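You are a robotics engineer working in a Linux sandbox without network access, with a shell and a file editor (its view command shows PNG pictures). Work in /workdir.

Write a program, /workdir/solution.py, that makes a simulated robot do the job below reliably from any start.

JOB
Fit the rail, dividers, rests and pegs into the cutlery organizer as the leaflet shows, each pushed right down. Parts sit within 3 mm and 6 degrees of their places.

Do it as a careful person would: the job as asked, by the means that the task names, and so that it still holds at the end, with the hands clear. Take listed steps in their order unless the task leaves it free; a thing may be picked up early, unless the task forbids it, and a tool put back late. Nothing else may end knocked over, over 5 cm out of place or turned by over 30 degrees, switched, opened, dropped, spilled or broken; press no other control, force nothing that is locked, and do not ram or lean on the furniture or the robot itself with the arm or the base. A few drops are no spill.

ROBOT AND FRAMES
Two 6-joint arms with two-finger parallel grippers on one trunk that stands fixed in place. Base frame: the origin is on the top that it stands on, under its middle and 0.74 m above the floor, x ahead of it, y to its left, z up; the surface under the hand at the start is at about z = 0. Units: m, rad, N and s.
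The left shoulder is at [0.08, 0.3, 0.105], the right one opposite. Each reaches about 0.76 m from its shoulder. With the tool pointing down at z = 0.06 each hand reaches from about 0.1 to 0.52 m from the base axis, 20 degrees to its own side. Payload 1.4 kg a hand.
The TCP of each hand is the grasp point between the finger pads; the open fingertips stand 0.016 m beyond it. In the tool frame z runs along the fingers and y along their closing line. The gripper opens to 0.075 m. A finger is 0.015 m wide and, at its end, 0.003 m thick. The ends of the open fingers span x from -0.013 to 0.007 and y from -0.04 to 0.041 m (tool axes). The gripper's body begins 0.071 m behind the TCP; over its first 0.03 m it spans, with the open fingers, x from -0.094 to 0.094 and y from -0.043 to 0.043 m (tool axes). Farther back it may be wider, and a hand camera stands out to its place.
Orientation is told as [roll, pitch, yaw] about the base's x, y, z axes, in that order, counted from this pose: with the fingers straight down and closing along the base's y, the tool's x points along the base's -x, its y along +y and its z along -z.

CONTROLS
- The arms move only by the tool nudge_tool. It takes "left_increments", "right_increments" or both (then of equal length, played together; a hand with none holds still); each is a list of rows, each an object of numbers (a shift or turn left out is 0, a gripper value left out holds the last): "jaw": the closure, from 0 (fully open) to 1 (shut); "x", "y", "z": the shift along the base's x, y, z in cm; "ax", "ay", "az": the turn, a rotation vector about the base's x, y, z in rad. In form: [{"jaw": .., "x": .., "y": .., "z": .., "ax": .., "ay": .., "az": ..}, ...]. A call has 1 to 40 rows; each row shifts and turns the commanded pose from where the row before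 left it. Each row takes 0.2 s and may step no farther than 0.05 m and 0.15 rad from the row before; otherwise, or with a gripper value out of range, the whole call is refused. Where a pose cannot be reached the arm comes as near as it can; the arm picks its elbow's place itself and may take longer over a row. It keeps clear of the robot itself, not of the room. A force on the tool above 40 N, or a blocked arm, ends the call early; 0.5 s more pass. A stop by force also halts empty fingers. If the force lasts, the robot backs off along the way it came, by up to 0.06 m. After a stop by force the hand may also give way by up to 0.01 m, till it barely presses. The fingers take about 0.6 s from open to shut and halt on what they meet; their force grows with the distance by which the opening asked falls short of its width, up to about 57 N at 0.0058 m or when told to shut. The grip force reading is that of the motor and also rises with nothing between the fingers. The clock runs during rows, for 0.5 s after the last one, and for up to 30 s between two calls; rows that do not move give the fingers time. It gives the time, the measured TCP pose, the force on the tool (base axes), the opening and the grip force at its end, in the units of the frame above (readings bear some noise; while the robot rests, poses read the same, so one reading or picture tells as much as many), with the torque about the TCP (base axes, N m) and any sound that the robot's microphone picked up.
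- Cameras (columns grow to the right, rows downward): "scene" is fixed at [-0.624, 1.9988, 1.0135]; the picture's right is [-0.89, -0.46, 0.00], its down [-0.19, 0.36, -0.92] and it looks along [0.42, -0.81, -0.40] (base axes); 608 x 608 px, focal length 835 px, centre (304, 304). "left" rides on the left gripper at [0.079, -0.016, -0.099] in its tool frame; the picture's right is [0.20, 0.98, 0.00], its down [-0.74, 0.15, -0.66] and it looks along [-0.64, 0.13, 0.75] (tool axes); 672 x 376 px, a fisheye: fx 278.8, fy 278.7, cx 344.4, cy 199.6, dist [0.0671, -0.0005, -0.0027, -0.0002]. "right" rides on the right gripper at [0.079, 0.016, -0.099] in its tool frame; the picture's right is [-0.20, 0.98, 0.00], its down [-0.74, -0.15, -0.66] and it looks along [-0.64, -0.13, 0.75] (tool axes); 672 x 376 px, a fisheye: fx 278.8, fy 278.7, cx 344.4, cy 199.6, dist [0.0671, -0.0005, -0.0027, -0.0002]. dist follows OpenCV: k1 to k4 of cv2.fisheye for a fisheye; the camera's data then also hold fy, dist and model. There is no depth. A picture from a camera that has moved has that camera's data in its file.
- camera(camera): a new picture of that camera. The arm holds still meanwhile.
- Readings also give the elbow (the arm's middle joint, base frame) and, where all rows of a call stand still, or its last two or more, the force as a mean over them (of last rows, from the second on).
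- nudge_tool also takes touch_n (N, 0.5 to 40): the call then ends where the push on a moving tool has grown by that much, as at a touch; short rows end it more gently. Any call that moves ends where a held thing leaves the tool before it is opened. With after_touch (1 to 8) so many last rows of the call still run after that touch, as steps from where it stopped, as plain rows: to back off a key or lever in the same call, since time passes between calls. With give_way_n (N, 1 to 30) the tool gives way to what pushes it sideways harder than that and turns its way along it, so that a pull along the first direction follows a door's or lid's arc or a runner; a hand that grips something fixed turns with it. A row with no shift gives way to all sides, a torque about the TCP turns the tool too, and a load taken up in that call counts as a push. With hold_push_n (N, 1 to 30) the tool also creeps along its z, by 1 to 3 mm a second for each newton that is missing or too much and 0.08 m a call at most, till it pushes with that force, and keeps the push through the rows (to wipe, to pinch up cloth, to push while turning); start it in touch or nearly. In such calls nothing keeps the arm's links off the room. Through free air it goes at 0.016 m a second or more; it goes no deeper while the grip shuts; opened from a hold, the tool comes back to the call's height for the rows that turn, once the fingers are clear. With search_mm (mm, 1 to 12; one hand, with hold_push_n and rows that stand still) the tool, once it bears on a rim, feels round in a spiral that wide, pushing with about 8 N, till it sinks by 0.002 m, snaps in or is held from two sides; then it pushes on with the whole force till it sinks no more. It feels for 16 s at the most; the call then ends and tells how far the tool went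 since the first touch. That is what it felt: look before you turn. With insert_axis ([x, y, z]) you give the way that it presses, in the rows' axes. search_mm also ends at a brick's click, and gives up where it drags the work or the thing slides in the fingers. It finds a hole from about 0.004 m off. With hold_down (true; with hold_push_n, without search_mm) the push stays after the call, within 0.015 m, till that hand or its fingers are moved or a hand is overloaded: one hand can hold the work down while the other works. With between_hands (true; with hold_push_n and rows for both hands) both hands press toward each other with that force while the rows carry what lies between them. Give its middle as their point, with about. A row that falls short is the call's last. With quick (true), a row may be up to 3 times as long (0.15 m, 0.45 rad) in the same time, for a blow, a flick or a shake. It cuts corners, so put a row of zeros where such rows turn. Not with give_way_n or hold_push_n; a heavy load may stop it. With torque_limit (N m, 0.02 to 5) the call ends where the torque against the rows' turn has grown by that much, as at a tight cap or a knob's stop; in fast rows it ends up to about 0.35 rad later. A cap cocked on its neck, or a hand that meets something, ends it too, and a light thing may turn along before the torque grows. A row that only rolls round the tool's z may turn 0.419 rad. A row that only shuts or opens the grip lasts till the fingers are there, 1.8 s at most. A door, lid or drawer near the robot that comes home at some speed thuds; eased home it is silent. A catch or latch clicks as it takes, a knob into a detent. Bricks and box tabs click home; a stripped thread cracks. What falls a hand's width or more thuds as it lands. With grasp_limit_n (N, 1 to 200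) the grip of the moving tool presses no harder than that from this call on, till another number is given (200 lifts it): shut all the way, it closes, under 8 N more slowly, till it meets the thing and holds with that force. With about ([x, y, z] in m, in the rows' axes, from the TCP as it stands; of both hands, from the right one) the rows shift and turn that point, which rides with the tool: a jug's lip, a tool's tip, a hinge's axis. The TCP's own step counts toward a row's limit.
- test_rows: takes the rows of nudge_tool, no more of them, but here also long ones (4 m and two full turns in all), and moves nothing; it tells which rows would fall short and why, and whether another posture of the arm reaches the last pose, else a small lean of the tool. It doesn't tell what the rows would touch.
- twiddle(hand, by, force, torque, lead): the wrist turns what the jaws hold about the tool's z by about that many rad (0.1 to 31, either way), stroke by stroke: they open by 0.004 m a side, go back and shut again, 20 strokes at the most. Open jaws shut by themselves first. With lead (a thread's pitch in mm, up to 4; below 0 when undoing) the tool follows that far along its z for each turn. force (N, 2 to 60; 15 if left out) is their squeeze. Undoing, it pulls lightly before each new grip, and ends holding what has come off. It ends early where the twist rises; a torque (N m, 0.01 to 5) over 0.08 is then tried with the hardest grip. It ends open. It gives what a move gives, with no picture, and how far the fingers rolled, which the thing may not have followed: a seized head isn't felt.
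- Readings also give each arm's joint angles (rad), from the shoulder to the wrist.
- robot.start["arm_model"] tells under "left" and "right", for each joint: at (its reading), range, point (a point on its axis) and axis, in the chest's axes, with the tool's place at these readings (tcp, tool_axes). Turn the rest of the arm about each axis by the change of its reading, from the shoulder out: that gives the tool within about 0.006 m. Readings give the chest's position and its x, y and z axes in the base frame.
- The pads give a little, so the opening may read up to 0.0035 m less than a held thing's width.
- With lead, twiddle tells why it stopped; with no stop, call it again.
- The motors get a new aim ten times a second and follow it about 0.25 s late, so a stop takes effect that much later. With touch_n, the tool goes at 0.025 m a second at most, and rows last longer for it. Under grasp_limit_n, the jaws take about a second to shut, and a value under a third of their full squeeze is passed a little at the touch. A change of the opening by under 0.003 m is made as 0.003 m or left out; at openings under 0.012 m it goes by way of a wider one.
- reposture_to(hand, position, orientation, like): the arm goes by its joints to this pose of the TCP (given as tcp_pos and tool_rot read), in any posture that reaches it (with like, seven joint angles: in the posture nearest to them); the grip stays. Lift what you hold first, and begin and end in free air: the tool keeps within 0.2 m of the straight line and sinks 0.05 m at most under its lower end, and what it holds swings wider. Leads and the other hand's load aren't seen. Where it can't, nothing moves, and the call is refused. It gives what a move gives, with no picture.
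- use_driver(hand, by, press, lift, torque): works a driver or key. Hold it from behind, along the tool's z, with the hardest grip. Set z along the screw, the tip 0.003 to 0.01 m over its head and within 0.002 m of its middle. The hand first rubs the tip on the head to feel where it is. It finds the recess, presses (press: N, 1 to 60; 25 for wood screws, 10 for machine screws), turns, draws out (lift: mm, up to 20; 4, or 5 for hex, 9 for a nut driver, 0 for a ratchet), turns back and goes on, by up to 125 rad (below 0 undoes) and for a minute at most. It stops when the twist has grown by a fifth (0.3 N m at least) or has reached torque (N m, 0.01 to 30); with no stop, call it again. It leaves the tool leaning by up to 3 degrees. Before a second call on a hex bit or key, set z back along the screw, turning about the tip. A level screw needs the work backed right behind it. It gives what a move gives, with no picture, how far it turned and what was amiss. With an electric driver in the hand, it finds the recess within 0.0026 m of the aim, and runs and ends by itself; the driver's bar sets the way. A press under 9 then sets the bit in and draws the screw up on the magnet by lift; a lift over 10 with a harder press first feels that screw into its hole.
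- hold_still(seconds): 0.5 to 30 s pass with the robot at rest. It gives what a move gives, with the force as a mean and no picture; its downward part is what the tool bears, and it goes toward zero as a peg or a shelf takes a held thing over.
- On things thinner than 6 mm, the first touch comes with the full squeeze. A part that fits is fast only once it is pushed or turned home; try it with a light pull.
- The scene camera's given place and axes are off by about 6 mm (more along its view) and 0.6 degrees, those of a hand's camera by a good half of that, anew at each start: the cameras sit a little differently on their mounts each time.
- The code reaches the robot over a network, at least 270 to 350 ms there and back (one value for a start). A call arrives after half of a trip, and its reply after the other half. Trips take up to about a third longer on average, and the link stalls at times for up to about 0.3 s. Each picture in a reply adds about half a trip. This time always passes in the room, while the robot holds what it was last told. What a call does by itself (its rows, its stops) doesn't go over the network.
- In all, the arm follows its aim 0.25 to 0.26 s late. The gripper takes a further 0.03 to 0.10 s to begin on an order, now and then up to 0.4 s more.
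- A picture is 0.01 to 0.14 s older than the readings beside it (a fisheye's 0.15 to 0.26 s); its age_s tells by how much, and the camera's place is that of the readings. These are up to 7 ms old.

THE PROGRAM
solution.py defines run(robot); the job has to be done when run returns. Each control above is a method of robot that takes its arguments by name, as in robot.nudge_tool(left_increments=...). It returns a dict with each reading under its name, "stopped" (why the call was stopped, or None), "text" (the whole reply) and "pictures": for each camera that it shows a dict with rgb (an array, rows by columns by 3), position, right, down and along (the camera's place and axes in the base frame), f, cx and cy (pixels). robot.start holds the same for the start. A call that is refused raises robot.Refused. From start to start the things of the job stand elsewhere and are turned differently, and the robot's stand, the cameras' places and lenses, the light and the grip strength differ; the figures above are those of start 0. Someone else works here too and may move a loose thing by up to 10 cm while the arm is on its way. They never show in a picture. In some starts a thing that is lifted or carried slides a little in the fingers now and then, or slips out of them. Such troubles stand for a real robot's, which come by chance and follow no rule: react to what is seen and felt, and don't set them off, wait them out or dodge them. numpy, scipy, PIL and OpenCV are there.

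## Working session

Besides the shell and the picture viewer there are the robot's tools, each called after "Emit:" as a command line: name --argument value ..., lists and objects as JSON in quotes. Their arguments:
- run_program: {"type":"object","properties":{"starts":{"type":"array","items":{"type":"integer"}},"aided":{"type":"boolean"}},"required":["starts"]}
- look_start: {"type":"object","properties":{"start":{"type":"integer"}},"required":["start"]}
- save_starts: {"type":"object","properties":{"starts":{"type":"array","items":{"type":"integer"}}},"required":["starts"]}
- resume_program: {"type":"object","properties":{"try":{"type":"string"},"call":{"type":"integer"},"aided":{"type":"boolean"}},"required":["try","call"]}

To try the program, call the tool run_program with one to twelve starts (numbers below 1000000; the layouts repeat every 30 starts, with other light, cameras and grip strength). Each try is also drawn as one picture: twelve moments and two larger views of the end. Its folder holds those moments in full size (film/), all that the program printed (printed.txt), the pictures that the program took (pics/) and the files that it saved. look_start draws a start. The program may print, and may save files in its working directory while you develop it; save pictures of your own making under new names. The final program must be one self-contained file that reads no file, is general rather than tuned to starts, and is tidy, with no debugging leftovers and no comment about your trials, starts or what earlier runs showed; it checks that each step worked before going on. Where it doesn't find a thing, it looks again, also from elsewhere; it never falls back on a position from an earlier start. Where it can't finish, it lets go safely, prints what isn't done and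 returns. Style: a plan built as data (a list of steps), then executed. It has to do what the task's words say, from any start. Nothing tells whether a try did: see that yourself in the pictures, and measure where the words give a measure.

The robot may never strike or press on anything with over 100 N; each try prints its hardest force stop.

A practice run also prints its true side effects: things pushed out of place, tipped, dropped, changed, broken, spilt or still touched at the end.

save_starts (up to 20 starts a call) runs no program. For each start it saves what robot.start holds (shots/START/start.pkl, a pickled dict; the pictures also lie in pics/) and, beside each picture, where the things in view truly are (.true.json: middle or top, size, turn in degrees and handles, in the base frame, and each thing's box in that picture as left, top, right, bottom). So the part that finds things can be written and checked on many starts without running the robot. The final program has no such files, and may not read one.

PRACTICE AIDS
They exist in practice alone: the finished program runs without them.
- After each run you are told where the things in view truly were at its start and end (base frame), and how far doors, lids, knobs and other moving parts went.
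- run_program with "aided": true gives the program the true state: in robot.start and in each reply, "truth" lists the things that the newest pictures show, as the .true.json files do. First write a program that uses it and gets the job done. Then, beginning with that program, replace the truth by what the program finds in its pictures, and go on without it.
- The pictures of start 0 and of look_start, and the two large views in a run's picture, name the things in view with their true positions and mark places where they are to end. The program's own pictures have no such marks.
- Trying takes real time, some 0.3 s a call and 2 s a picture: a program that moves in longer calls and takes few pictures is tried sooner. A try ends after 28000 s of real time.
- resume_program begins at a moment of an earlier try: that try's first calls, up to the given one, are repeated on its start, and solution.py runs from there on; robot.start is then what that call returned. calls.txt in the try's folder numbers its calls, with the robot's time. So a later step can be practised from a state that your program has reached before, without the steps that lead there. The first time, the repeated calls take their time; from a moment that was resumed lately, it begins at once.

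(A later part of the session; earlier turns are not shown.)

View /workdir/pics/a.png

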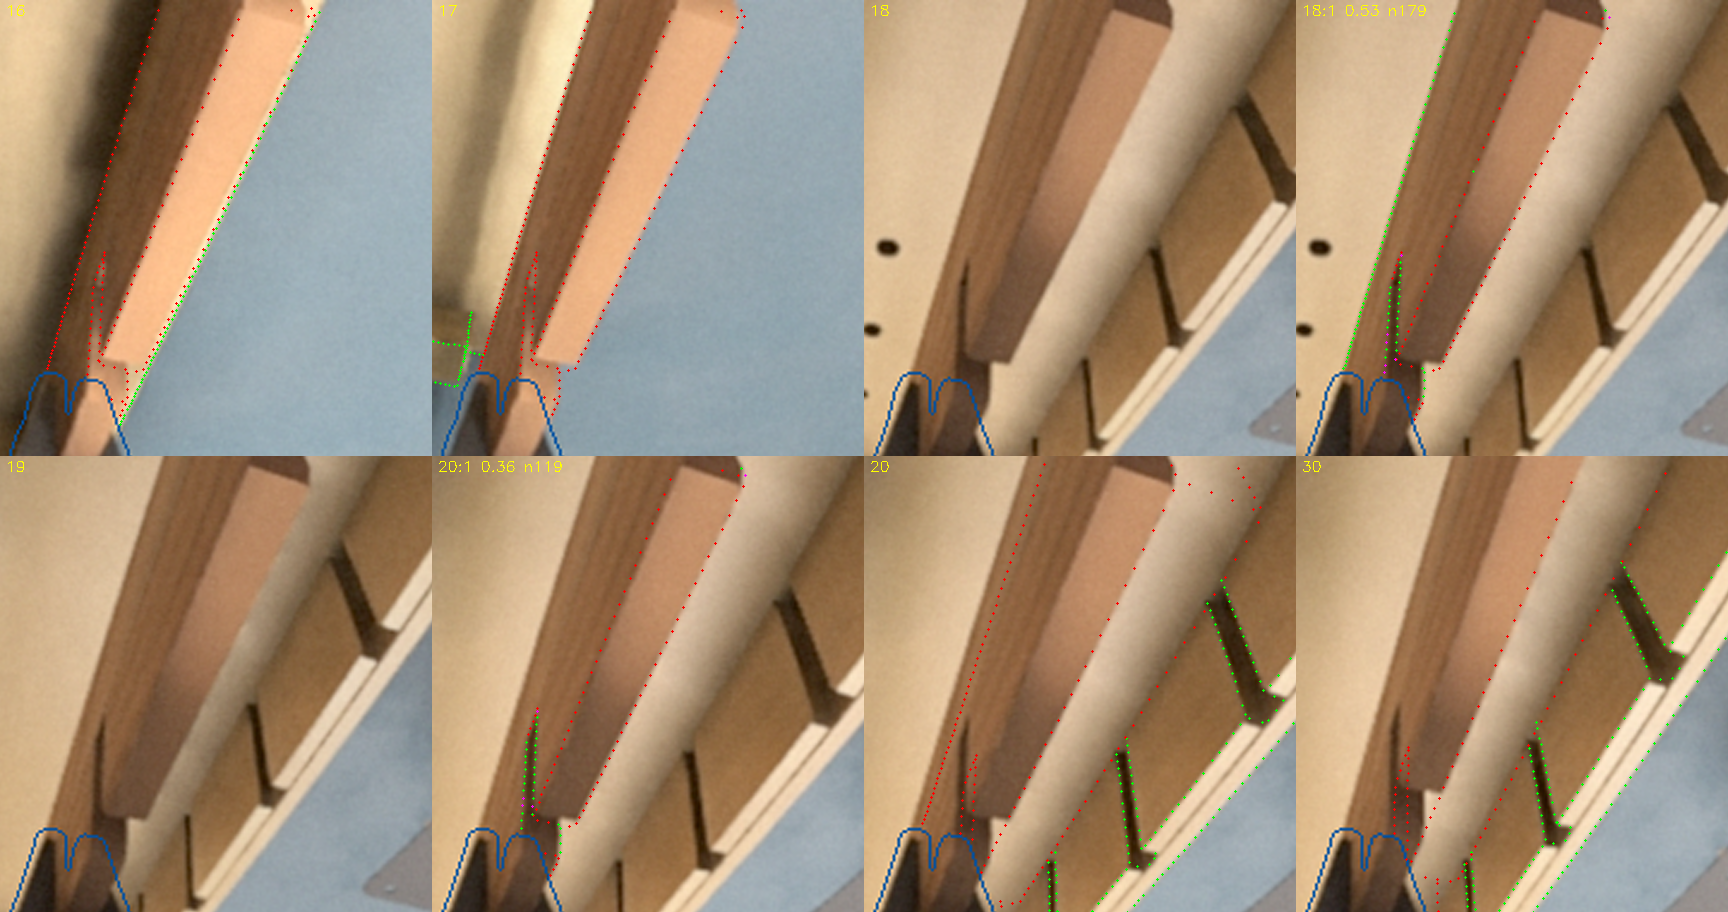

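```bash
cd /workdir; wc -l src/*; cat src/a_head.py src/b_shapes.py
```

```text
  130 src/a_head.py
  177 src/b_shapes.py
  222 src/c_vision.py
   74 src/d_belief.py
  167 src/e_hand.py
  118 src/f_room.py
  343 src/g_bench.py
  179 src/h_plan.py
  264 src/i_job.py
 1674 total
"""Assemble the cutlery organizer: rail, dividers, rests and pegs, in the leaflet's order.

The arm's readings are some millimetres and degrees off, so every part is placed by
sight: the hand camera fits solid models of the things to their edges, and those fits
also calibrate the arms as the work goes on. Lengths are in metres, angles in radians.
"""
import collections
import contextlib
import functools
import itertools
import math

import cv2
import numpy as np

MM = 1e-3
DEG = math.pi / 180
HANDS = ("left", "right")
UP = np.array([0.0, 0.0, 1.0])


class Trouble(Exception):
    """Something didn't go as it should; the text says what."""


class Lost(Trouble):
    """A thing isn't where it was thought to be."""

    def __init__(self, thing):
        super().__init__(f"the {thing.name} isn't where it was")
        self.thing = thing


# ---------------------------------------------------------------- poses

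def rotation(vector):
    return cv2.Rodrigues(np.asarray(vector, float))[0]


def rotvec(matrix):
    axis = np.array([matrix[2, 1] - matrix[1, 2], matrix[0, 2] - matrix[2, 0], matrix[1, 0] - matrix[0, 1]]) / 2
    sine, cosine = np.linalg.norm(axis), (np.trace(matrix[:3, :3]) - 1) / 2
    if cosine < -0.99:
        return cv2.Rodrigues(np.array(matrix[:3, :3]))[0].ravel()
    return axis if sine < 1e-9 else axis * math.atan2(sine, cosine) / sine


def pose(position=(0, 0, 0), turn=(0, 0, 0)):
    result = np.eye(4)
    result[:3, :3] = rotation(turn) if np.ndim(turn) == 1 else turn
    result[:3, 3] = position
    return result


def shift(x=0.0, y=0.0, z=0.0):
    return pose((x, y, z))


def turn(x=0.0, y=0.0, z=0.0):
    return pose(turn=(x, y, z))


def flat(x, y, yaw, z=0.0):
    return pose((x, y, z), (0, 0, yaw))


def yaw_of(frame):
    return math.atan2(frame[1, 0], frame[0, 0])


def inverse(frame):
    return np.linalg.inv(frame)


def carry(frame, points):
    """The points as the frame holds them; a stack of frames gives a stack of point sets."""
    origin = frame[:3, 3] if frame.ndim == 2 else frame[..., None, :3, 3]
    return np.asarray(points) @ frame[..., :3, :3].swapaxes(-1, -2) + origin


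def twist(frame):
    """A small pose as six numbers: rotation vector, then shift."""
    return np.concatenate([rotvec(frame), frame[:3, 3]])


def untwist(numbers):
    return pose(numbers[3:], numbers[:3])


def skew(vector):
    x, y, z = vector
    return np.array([[0, -z, y], [z, 0, -x], [-y, x, 0]])


def adjoint(frame):
    result = np.zeros((6, 6))
    result[:3, :3] = result[3:, 3:] = frame[:3, :3]
    result[3:, :3] = skew(frame[:3, 3]) @ frame[:3, :3]
    return result


def spread(degrees, millimetres, axes=np.eye(4)):
    """Covariance of a twist whose turns and shifts along these axes have the given deviations."""
    root = adjoint(axes) * np.concatenate([np.broadcast_to(degrees, 3) * DEG, np.broadcast_to(millimetres, 3) * MM])
    return root @ root.T


def level(frame):
    """The base's axes as seen from the frame."""
    return pose(turn=frame[:3, :3].T)


def unit(vectors):
    return vectors / np.maximum(np.linalg.norm(vectors, axis=-1, keepdims=True), 1e-12)


def norm(vector):
    return float(np.linalg.norm(vector))


def wrap(angle):
    return (angle + math.pi) % (2 * math.pi) - math.pi


def along(corners, spacing):
    """Evenly spaced points on a line through the corners; the first three numbers of each are its place."""
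    corners = np.array(corners, float)
    marks = np.cumsum(np.linalg.norm(np.diff(corners[:, :3], axis=0, prepend=corners[:1, :3]), axis=1))
    stops = np.linspace(0, marks[-1], math.ceil(marks[-1] / spacing) + 1)
    return np.stack([np.interp(stops, marks, column) for column in corners.T], 1)

# ---------------------------------------------------------------- shapes

class Shape:
    """A solid of boxes, upright rods and drilled holes, given in mm in its own frame.

    A box is (x0, x1, y0, y1, z0, z1), a rod (x, y, radius, z0, z1), a hole (x, y, radius, z).
    `tone` names the picture channel in which the solid stands out. A part that is carried has
    `balls` (x, y, z, radius) that outline it, and looks the same at each of `turns` turns about z.
    """

    def __init__(self, boxes=(), rods=(), holes=(), tone="wood", balls=(), turns=1):
        self.boxes = np.array(boxes, float).reshape(-1, 3, 2) * MM
        self.rods = np.array(rods, float).reshape(-1, 5) * MM
        self.holes = np.array(holes, float).reshape(-1, 4) * MM
        self.balls = np.array(balls, float).reshape(-1, 4) * MM
        self.tone, self.turns = tone, np.array([turn(z=2 * math.pi * k / turns) for k in range(turns)])
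        staves = [[(x - r * a, x + r * a), (y - r * b, y + r * b), (z0, z1)]
                  for x, y, r, z0, z1 in self.rods for a, b in ((0.92, 0.38), (0.7, 0.7), (0.38, 0.92))]
        self.solids = np.concatenate([self.boxes, np.reshape(staves, (-1, 3, 2))])
        self.low, self.high = self.solids[:, :, 0].min(0), self.solids[:, :, 1].max(0)
        self.corners = np.array(list(itertools.product(*zip(self.low, self.high))))
        self.edges = self._box_edges()

    def contains(self, points):
        inside = (points[:, None] > self.solids[:, :, 0]) & (points[:, None] < self.solids[:, :, 1])
        return inside.all(2).any(1)

    def _box_edges(self):
        """Points on the outer edges: place, direction, the two faces' normals and the spacing."""
        axes, found = np.eye(3), [np.zeros((0, 13))]
        for box, axis, ends in itertools.product(self.boxes, range(3), itertools.product((0, 1), repeat=2)):
            length = box[axis, 1] - box[axis, 0]
            count = max(1, round(length / (1.5 * MM)))
            across = [k for k in range(3) if k != axis]
            points = np.zeros((count, 3))
            points[:, axis] = box[axis, 0] + (np.arange(count) + 0.5) * length / count
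            points[:, across] = box[across, ends]
            first, second = (axes[k] * (2 * end - 1) for k, end in zip(across, ends))
            for way in (first + second, first - second, second - first):
                points = points[~self.contains(points + 0.2 * MM * way)]
            tail = np.concatenate([axes[axis], first, second, [length / count]])
            found.append(np.hstack([points, np.tile(tail, (len(points), 1))]))
        return np.vstack(found)

    def outline(self, eye, up):
        """Edge points that face `eye`: place, step along the edge, and the way to its brighter side."""
        edges = [self.edges]
        angles = np.arange(32) * math.pi / 16
        ring = np.stack([np.cos(angles), np.sin(angles), 0 * angles], 1)
        tangent = np.cross(UP, ring)
        for x, y, radius, z0, z1 in self.rods:
            for z, end in ((z0, -1), (z1, 1)):
                edges.append(np.hstack([(x, y, z) + radius * ring, tangent, ring,
                                        np.tile([0, 0, end, radius * math.pi / 16], (32, 1))]))
        places, ways, first, second, steps = np.split(np.vstack(edges), [3, 6, 9, 12], axis=1)
        sight = unit(eye - places)
        facing = np.stack([(sight * first).sum(1), (sight * second).sum(1)], 1)
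        faces_up = np.stack([first @ up, second @ up], 1) > 0.7
        seen = facing > 0.03
        lit = seen & faces_up if self.tone == "wood" else seen & ~seen[:, ::-1]
        bright = -(lit[:, :1] * second + lit[:, 1:] * first)
        keep = seen.any(1) & ((places @ up > self.lowest(up) + 1 * MM) | (self.tone != "wood"))
        parts = [(places[keep], (ways * steps)[keep], bright[keep])]
        for x, y, radius, z0, z1 in self.rods:
            offset = eye[:2] - (x, y)
            if norm(offset) > 1.5 * radius:
                heights = np.arange(z0 + MM, z1, 1.5 * MM)
                for side in (-1, 1):
                    angle = math.atan2(offset[1], offset[0]) + side * math.acos(radius / norm(offset))
                    out = np.tile([math.cos(angle), math.sin(angle), 0], (len(heights), 1))
                    parts.append(((x, y, 0) + radius * out + heights[:, None] * UP, 0 * out + 1.5 * MM * UP, -out))
        for x, y, radius, z in self.holes:
            parts.append(((x, y, z) + radius * ring, tangent * radius * math.pi / 6, ring))
        return [np.vstack(column) for column in zip(*parts)]

    def lowest(self, up):
        return np.minimum(self.low * up, self.high * up).sum()

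    def hides(self, points, eye):
        """Which of the points this solid hides from the eye."""
        hidden = crosses(points, eye, np.stack([self.low, self.high], 1)[None])
        hidden[hidden] = crosses(points[hidden], eye, self.solids)
        return hidden

    def distance(self, points, limit):
        """How far the points are from this solid; a rough figure where that is over the limit."""
        result = np.linalg.norm(points - np.clip(points, self.low, self.high), axis=-1)
        near = result < limit
        close = points[near][:, None]
        outside = close - np.clip(close, self.solids[:, :, 0], self.solids[:, :, 1])
        result[near] = np.sqrt(np.einsum("nbk,nbk->nb", outside, outside).min(1))
        return result


class Fingertips:
    """The outline of the two open fingers, as the hand's camera sees it, in the tool frame."""

    tone = "dark"

    def __init__(self, corners, opening):
        corners = np.array(corners, float) * MM + (0, opening / 2, 0)
        places = np.concatenate([np.linspace(a, b, 20, endpoint=False) + (b - a) / 40 for a, b in zip(corners, corners[1:])])
        steps = np.repeat(np.diff(corners, axis=0) / 20, 20, axis=0)
        inward = unit(corners[[0, -1]].mean(0) - places)
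        self.parts = [np.vstack([part, part * (1, -1, 1)]) for part in (places, steps, inward)]

    def outline(self, eye, up):
        return self.parts

    def hides(self, points, eye):
        return np.zeros(len(points), bool)


def crosses(points, eye, boxes):
    """Whether the line from each point to the eye passes through one of the boxes."""
    sight = eye - points
    sight = 1 / np.where(abs(sight) < 1e-9, 1e-9, sight)
    enter, leave = np.zeros((len(points), len(boxes))), 1.0
    for k in range(3):
        a = (boxes[:, k, 0] + 0.25 * MM - points[:, k, None]) * sight[:, k, None]
        b = (boxes[:, k, 1] - 0.25 * MM - points[:, k, None]) * sight[:, k, None]
        enter, leave = np.maximum(enter, np.minimum(a, b)), np.minimum(leave, np.maximum(a, b))
    return (enter < leave).any(1)


def between(start, end, gaps, width=7.2):
    """The stretches that remain of start..end when gaps are cut at these places."""
    marks = [start] + [gap + side * width / 2 for gap in gaps for side in (-1, 1)] + [end]
    return list(zip(marks[::2], marks[1::2]))


def plate(length, notches, open_upward):
    """A plate along x, 6 mm thick and 44 mm high, with its origin in the middle of its lower edge."""
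    whole, cut = ((0, 22), (22, 44)) if open_upward else ((22, 44), (0, 22))
    end = length / 2
    return Shape([(-end, end, -3, 3, *whole)] + [(*piece, -3, 3, *cut) for piece in between(-end, end, notches)],
                 balls=along([(3 - end, 0, 41, 3), (3 - end, 0, 3, 3), (end - 3, 0, 3, 3), (end - 3, 0, 41, 3)], 7))


# The tray's frame is that of the leaflet's view from above: x to the right, y toward the rail.
FLOOR, RIM, RAIL_Y = 15.2, 59.0, 62.0
SLOTS = (-122.0, -64.0, -6.0, 56.0, 118.0)
GRID = {(row, column): (22.5 + 44 * column, 35.5 - 44 * row) for row in range(4) for column in range(4)}
REST_HOLES = ((-152.5, 10.0), (-93.0, 10.0), (-35.0, 10.0))
TRAY = Shape(
    [(-191, 191, -131, 131, 0, FLOOR), (-191, 191, 125.2, 131, 0, RIM), (-191, 191, -131, -125.2, 0, RIM),
     (-191, -185.5, -131, 131, 0, RIM), (185.5, 191, -131, 131, 0, RIM)]
    + [(*piece, 120.2, 125.2, 0, RIM) for piece in between(-185.5, 185.5, SLOTS)]
    + [(*piece, -125.2, -120.2, 0, RIM) for piece in between(-185.5, 185.5, SLOTS[:3])]
    + [(*wall, *piece, 0, RIM) for wall in ((-185.5, -180.3), (180.3, 185.5))
       for piece in between(-125.2, 125.2, [RAIL_Y])],
    holes=[(x, y, 4.1, FLOOR) for x, y in (*GRID.values(), *REST_HOLES)])

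# The rack that holds the long plates, and the board with the holder of the short ones.
RACK_SLOTS = (-60, -20, 20, 60)
RACK = Shape([(-90, 90, -80, 80, 0, 6)]
             + [(*bar, *piece, 0, 20.8) for bar in ((-90, -70), (70, 90)) for piece in between(-80, 80, RACK_SLOTS, 9.5)])
BOARD_TOP = 15.7
PEG_HOLES = tuple(itertools.product((-45, 10), (-55, 0, 55)))
BOARD = Shape([(-130, 35, -90, 90, 0, BOARD_TOP), (40, 130, -90, 90, 0, 6)]
              + [(75, 115, *piece, 0, 20.7) for piece in between(-90, 90, (-35, 35), 9.7)],
              holes=[(x, y, 4.6, BOARD_TOP) for x, y in PEG_HOLES + ((-105, 60), (-105, 0), (-105, -60))])

# Pegs and rests have their origin where the pin leaves the body.
PIN = 10
RAIL = plate(368, SLOTS, True)
LONG_DIVIDER = plate(248, [RAIL_Y], False)
SHORT_DIVIDER = plate(73, [-25.5], False)
PIN_BALL = (0, 0, 3 - PIN, 3)
PEG = Shape(rods=[(0, 0, 8.9, 0, 61.7), (0, 0, 7, 1, 65.8)], tone="walnut", turns=24,
            balls=[PIN_BALL] + [(0, 0, z, 9) for z in range(4, 62, 8)])
REST = Shape([(-22.8, 22.8, -8.9, 8.9, 0, 19.7)] + [(x - 2.9, x + 2.9, -8.9, 8.9, 0, 29.8) for x in (-19.9, 0, 19.9)],
             tone="walnut", turns=2,
             balls=[PIN_BALL] + [(x, y, z, 3) for x in (-20, -10, 0, 10, 20) for y in (-6, 6) for z in (3, 27)])
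FINGERTIPS = Fingertips([(7, 10.8, -20), (7, 7.3, -11.6), (6.6, 2.8, 15.8), (6.6, 0, 15.8), (-4.4, 0, 15.8),
                         (-18.5, 0.45, 2), (-30.6, 0.45, -16)], 75.1 * MM)
```

```bash
cd /workdir; cat src/c_vision.py src/d_belief.py
```

```text
# ---------------------------------------------------------------- pictures

TONES = ("wood", "walnut", "dark")
FINGER_TIP = np.array([(7, 0, 16), (7, 2.8, 16), (-5, 0, 16), (-5, 2.8, 16), (-19, 0, 2), (-19, 2, 2),
                       (7, 0, -12), (7, 7.3, -12), (-28, 0, -12), (-28, 3, -12)]) * MM
FINGER_ROOT = np.array([(7, 0, -12), (7, 7.3, -12), (-28, 0, -12), (-28, 3, -12), (7, 24, -50), (7, 0, -50),
                        (7, 25, -66), (7, 0, -66), (-75, 0, -66), (-75, 10, -66)]) * MM
PALM = np.array([(x, y, z) for x in (7, -90) for y in (-48, 48) for z in (-66, -100)]) * MM


class Picture:
    """One camera picture, with the channels and the edge search that the fits need."""

    def __init__(self, data):
        self.rgb = np.asarray(data["rgb"]).astype(np.float32)
        self.size = np.array(self.rgb.shape[1::-1])
        self.focal = np.array([data["f"], data.get("fy", data["f"])])
        self.centre = np.array([data["cx"], data["cy"]])
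        self.dist = data.get("dist")
        self.given = pose(data["position"], np.stack([data["right"], data["down"], data["along"]], 1))
        self.blind = cv2.dilate((cv2.blur(self.rgb.max(2), (5, 5)) < 6).astype(np.uint8), np.ones((9, 9), np.uint8))
        self._slopes = {}

    def _bend(self, angle):
        if self.dist is None:
            return np.tan(np.minimum(angle, 1.4))
        square, k = np.minimum(angle, 1.6) ** 2, self.dist
        return angle * (1 + square * (k[0] + square * (k[1] + square * (k[2] + square * k[3]))))

    def project(self, points):
        radius = np.maximum(np.hypot(points[..., 0], points[..., 1]), 1e-12)
        scale = self._bend(np.arctan2(radius, points[..., 2])) / radius
        return points[..., :2] * scale[..., None] * self.focal + self.centre

    def rays(self, pixels):
        offset = (np.asarray(pixels) - self.centre) / self.focal
        radius = np.maximum(np.linalg.norm(offset, axis=-1), 1e-12)
        table = np.linspace(0, 1.4, 700)
        angle = np.interp(radius, self._bend(table), table)
        return np.concatenate([offset * (np.sin(angle) / radius)[..., None], np.cos(angle)[..., None]], -1)

    def cover_gripper(self, mount, opening):
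        """Mark the pixels that the hand itself fills; `mount` is the camera's pose in the tool frame."""
        pieces = [(piece + (0, opening / 2, 0)) * (1, side, 1) for piece in (FINGER_TIP, FINGER_ROOT) for side in (-1, 1)]
        mask = np.zeros_like(self.blind)
        for piece in pieces + [PALM]:
            for a, b, c in itertools.combinations(carry(inverse(mount), piece), 3):
                sides = np.linspace([a, b, c], [b, c, a], 5, axis=1).reshape(-1, 3)
                cv2.fillPoly(mask, [np.rint(self.project(sides)).astype(np.int32)], 1)
        self.blind |= cv2.dilate(mask, cv2.getStructuringElement(cv2.MORPH_ELLIPSE, (7, 7)))
        self._slopes.clear()

    def open_at(self, pixels):
        inside = ((pixels > 3) & (pixels < self.size - 4)).all(-1)
        column, row = np.where(inside[..., None], pixels, 0).round().astype(int).T
        return inside & (self.blind[row, column] == 0).T

    def levels(self):
        """Three log-scale pictures, one below the other, in which each of the TONES is bright."""
        red, green, blue = cv2.split(self.rgb)
        return np.vstack([np.log(np.maximum(red - 0.3 * blue, 0) + 15),
                          1.5 * np.log((red + 8) * (blue + 8) / (green + 8) ** 2),
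                          -np.log(self.rgb.max(2) + 15)]).astype(np.float32)

    def slopes(self, blur):
        """Direction of the levels' slope at each pixel, with a length near 1 at clear edges."""
        if blur not in self._slopes:
            known = np.tile(1 - self.blind.astype(np.float32), (len(TONES), 1))
            smooth = cv2.GaussianBlur(self.levels * known, (0, 0), blur) / (cv2.GaussianBlur(known, (0, 0), blur) + 1e-4)
            across, down = (cv2.Sobel(smooth, -1, k, 1 - k) * known * (0.3 * blur) for k in (1, 0))
            length = np.sqrt(across ** 2 + down ** 2 + 0.12 ** 2)
            self._slopes[blur] = cv2.merge([across / length, down / length])
        return self._slopes[blur]

    def find_edges(self, pixels, normals, signed, layer, reach):
        """For each point, the offset along its normal to the likeliest edge, and how clear that is (0 to 1)."""
        step = 0.25 if reach < 3 else 0.5
        offsets = np.arange(-reach - 1.5, reach + 1.6, step, dtype=np.float32)
        line = pixels[:, None].astype(np.float32) + offsets[:, None] * normals[:, None].astype(np.float32)
        along = (normals[:, None, ::-1] * (1, -1)).astype(np.float32)
        colour = sum(cv2.remap(self.rgb, line + k * along, None, cv2.INTER_CUBIC) for k in (-1.2, 0, 1.2)) / 3
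        level = cv2.remap(self.levels, line + layer[:, None], None, cv2.INTER_LINEAR)
        span = round(1.5 / step)
        change = np.linalg.norm(colour[:, span:] - colour[:, :-span], axis=2)
        contrast = change / (np.linalg.norm(colour[:, span:] + colour[:, :-span], axis=2) / 2 + 40)
        wrong_way = signed[:, None] & (level[:, span:] - level[:, :-span] < -0.02)
        offsets = (offsets[span:] + offsets[:-span])[1:-1] / 2
        before, peak, after = change[:, :-2], change[:, 1:-1], change[:, 2:]
        clear = np.clip((contrast[:, 1:-1] - 0.025) / 0.06, 0, 1) * (peak >= before) * (peak > after)
        clear *= np.where(wrong_way[:, 1:-1], 0.15, 1) * np.sqrt(peak / (peak.max(1, keepdims=True) + 1e-6))
        best = np.arange(len(pixels)), (clear * np.exp(-0.5 * (offsets / (0.7 * reach)) ** 2)).argmax(1)
        vertex = 0.5 * (before - after)[best] / np.minimum((before - 2 * peak + after)[best], -1e-6)
        return offsets[best[1]] + step * np.clip(vertex, -1, 1), clear[best]


class Fit:
    """A model's pose in the camera's frame, how well the picture bears it out, and how sharp it is."""

    def __init__(self, frame, support=0.0, count=0, information=None, cost=0.0):
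        self.frame, self.support, self.count, self.information, self.cost = frame, support, count, information, cost

    @property
    def merit(self):
        return self.support * self.count / (self.count + 15) - 0.004 * self.cost


class Contour:
    """The visible edge points of a model at one pose, spaced evenly in the picture.

    A model is a list of (shape, pose in the model's frame). `screens` are the other solids
    that may hide it, as (shape, pose in the camera's frame).
    """

    def __init__(self, picture, model, frame, up, screens, limit):
        self.picture = picture
        pieces = []
        for shape, local in model:
            back = inverse(frame @ local)
            places, steps, bright = shape.outline(back[:3, 3], back[:3, :3] @ up)
            pieces.append((carry(local, places), steps @ local[:3, :3].T, bright @ local[:3, :3].T,
                           np.full(len(places), TONES.index(shape.tone))))
        places, steps, bright, tones = map(np.concatenate, zip(*pieces))
        points = carry(frame, places)
        pixels = picture.project(points)
        lengths = np.linalg.norm(picture.project(points + steps @ frame[:3, :3].T) - pixels, axis=1)
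        lengths *= picture.open_at(pixels) & (points[:, 2] > 0.02)
        keep = self._thin(lengths, max(1.5, lengths.sum() / (2.5 * limit)))
        for shape, where in [(shape, frame @ local) for shape, local in model] + list(screens):
            back = inverse(where)
            keep = keep[~shape.hides(carry(back, points[keep]), back[:3, 3])]
        keep = keep[self._thin(np.ones(len(keep)), max(1, len(keep) / limit))]
        self.places, self.steps, self.bright = places[keep], steps[keep], bright[keep]
        self.signed = self.bright.any(1)
        self.layer = (tones[keep, None] * (0, picture.size[1])).astype(np.float32)

    @staticmethod
    def _thin(lengths, spacing):
        return np.flatnonzero(np.diff(np.floor(np.cumsum(lengths) / spacing), prepend=0))

    def at(self, frame):
        """Pixels, their normals toward the bright side, and the pixels' change with a twist of the pose."""
        points = carry(frame, self.places)
        pixels = self.picture.project(points)
        by_shift = np.stack([(self.picture.project(points + 1e-5 * way) - pixels) / 1e-5 for way in np.eye(3)], 2)
        in_picture = by_shift @ frame[:3, :3]
        normals = unit(np.einsum("nij,nj->ni", in_picture, self.steps))[:, ::-1] * (1, -1)
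        normals[np.einsum("ni,nij,nj->n", normals, in_picture, self.bright) < 0] *= -1
        return pixels, normals, np.concatenate([np.cross(points[:, None], by_shift), by_shift], 2)


def fit_model(picture, model, guess, doubt, up, screens=(), draws=4000, starts=5):
    """Fit the model near `guess` (covariance `doubt`); all poses and `up` are in the camera's frame."""
    contour = Contour(picture, model, guess, up, screens, 260)
    if len(contour.places) < 12:
        return Fit(guess)
    doubt = doubt + 1e-12 * np.eye(6)
    fits = [refine(picture, model, start, guess, doubt, up, screens, (5, 3, 2), 300)
            for start in rough_poses(picture, contour, guess, doubt, draws, starts)]
    best = max(fits, key=lambda fit: fit.merit)
    return refine(picture, model, best.frame, guess, doubt, up, screens, (2, 1.5, 1.2), 900)


def rough_poses(picture, contour, guess, doubt, draws, starts):
    """Try many poses on the blurred picture and give the best few that differ."""
    pixels, normals, motion = contour.at(guess)
    root = np.linalg.cholesky(doubt)
    motion = (motion @ root).reshape(-1, 6).astype(np.float32)
    gauge = motion.T @ motion / len(pixels)
    random = np.random.default_rng(1)

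    def scores(trials, blur):
        moved = (trials.astype(np.float32) @ motion.T).reshape(len(trials), -1, 2) + pixels.astype(np.float32)
        np.clip(moved[..., 1], 0, picture.size[1] - 1, out=moved[..., 1])
        slope = cv2.remap(picture.slopes(blur), moved + contour.layer, None, cv2.INTER_NEAREST)
        across = slope[..., 0] * normals[:, 0].astype(np.float32) + slope[..., 1] * normals[:, 1].astype(np.float32)
        return (across * np.where(contour.signed, abs(across), 0.5 * across)).mean(1) - 0.003 * (trials ** 2).sum(1)

    def distinct(trials, values, count, apart):
        chosen = []
        while len(chosen) < count and np.isfinite(values.max()):
            chosen.append(trials[values.argmax()])
            gaps = trials - chosen[-1]
            values = np.where(((gaps @ gauge) * gaps).sum(1) > apart ** 2, values, -np.inf)
        return np.array(chosen)

    if np.trace(gauge) < 2 ** 2:
        return [guess]
    trials = 1.2 * random.standard_normal((draws, 6))
    trials[0] = 0
    leaders = distinct(trials, scores(trials, 3.5 if np.trace(gauge) > 8 ** 2 else 2), 4 * starts, 4)
    for blur, width in ((3.5, 2.5), (2, 1.5), (2, 1), (1.2, 0.7)):
        near = np.linalg.cholesky(np.linalg.inv(gauge / width ** 2 + 2 * np.eye(6)))
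        trials = leaders[:, None] + random.standard_normal((len(leaders), 60, 6)) @ near.T
        trials[:, 0] = leaders
        values = scores(trials.reshape(-1, 6), blur).reshape(len(leaders), -1)
        leaders = trials[np.arange(len(leaders)), values.argmax(1)]
    return [untwist(root @ trial) @ guess for trial in distinct(leaders, values.max(1), starts, 2.5)]


def refine(picture, model, frame, guess, doubt, up, screens, reaches, limit):
    """Pull the pose onto the nearest edges, by robust least squares."""
    contour = Contour(picture, model, frame, up, screens, limit)
    if len(contour.places) < 12:
        return Fit(frame)
    prior = np.linalg.inv(doubt)
    for reach in reaches:
        pixels, normals, motion = contour.at(frame)
        offsets, clear = picture.find_edges(pixels, normals, contour.signed, contour.layer, reach)
        rows, away, step = np.einsum("ni,nij->nj", normals, motion), twist(frame @ inverse(guess)), np.zeros(6)
        trust = min(1, 100 / len(pixels)) / (0.25 * reach) ** 2
        for _ in range(5):
            weights = trust * clear / (1 + ((offsets - rows @ step) / (0.3 * reach)) ** 2) ** 2
            information = rows.T @ (rows * weights[:, None])
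            step = np.linalg.solve(information + prior, rows.T @ (weights * offsets) - prior @ away)
        frame = untwist(step) @ frame
    tolerance = np.hypot(0.55, 0.2 * MM * np.linalg.norm(rows[:, 3:], axis=1))
    support = np.average(np.minimum(2 * clear, 1) * np.exp(-0.5 * ((offsets - rows @ step) / tolerance) ** 2),
                         weights=np.where(contour.signed, 1, 0.6))
    return Fit(frame, support, len(pixels), information, (away + step) @ prior @ (away + step))


# ---------------------------------------------------------------- what is known

class Belief:
    """One Kalman filter over the pose errors of all nodes: arm joints, cameras and things."""

    def __init__(self):
        self.nodes, self.covariance = [], np.zeros((0, 0))

    def relation(self, viewer, node):
        """The node's pose in the viewer's frame, and how its twist there depends on the errors."""
        back = inverse(viewer.frame)
        return back @ node.frame, adjoint(back) @ (node.jacobian() - viewer.jacobian())

    def doubt(self, jacobian):
        return jacobian @ self.covariance @ jacobian.T

    def absorb(self, jacobian, doubt, step, information):
        """Take in a fit that moved by `step` from a guess with covariance `doubt`."""
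        link = self.covariance @ jacobian.T
        corrections = link @ np.linalg.solve(doubt, step)
        self.covariance -= link @ np.linalg.solve(np.eye(6) + information @ doubt, information) @ link.T
        self.covariance = (self.covariance + self.covariance.T) / 2
        for node in self.nodes:
            node.error = node.error @ untwist(corrections[node.slots])


class Node:
    """A frame that hangs on a parent frame by a nominal pose and an estimated error."""

    def __init__(self, belief, parent, local, doubt):
        self.belief, self.slots = belief, slice(6 * len(belief.nodes), 6 * len(belief.nodes) + 6)
        belief.nodes.append(self)
        belief.covariance = np.pad(belief.covariance, (0, 6))
        self.put(parent, local, doubt)

    @property
    def own(self):
        return self.local @ self.error

    @property
    def frame(self):
        return self.own if self.parent is None else self.parent.frame @ self.own

    def jacobian(self):
        result = np.zeros((6, len(self.belief.covariance))) if self.parent is None else self.parent.jacobian()
        result[:, self.slots] += adjoint(self.frame)
        return result

    def put(self, parent, local, doubt):
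        """Forget what was known of this node and start from a new guess."""
        self.parent, self.local, self.error = parent, local, np.eye(4)
        self.fade(0, doubt)

    def fade(self, kept, doubt):
        """Let the error drift: keep this share of it, and fill its covariance up toward `doubt`."""
        self.error = untwist(kept * twist(self.error))
        self.belief.covariance[self.slots] *= kept
        self.belief.covariance[:, self.slots] *= kept
        self.blur((1 - kept ** 2) * doubt)

    def blur(self, doubt):
        self.belief.covariance[self.slots, self.slots] += doubt


class Thing(Node):
    """A solid on the table, in a fixture or in a hand."""

    def __init__(self, belief, name, shape, parent, local, doubt):
        super().__init__(belief, parent, local, doubt)
        self.name, self.shape = name, shape

    def balls_in(self, frame):
        return np.hstack([carry(inverse(frame) @ self.frame, self.shape.balls[:, :3]), self.shape.balls[:, 3:]])
```

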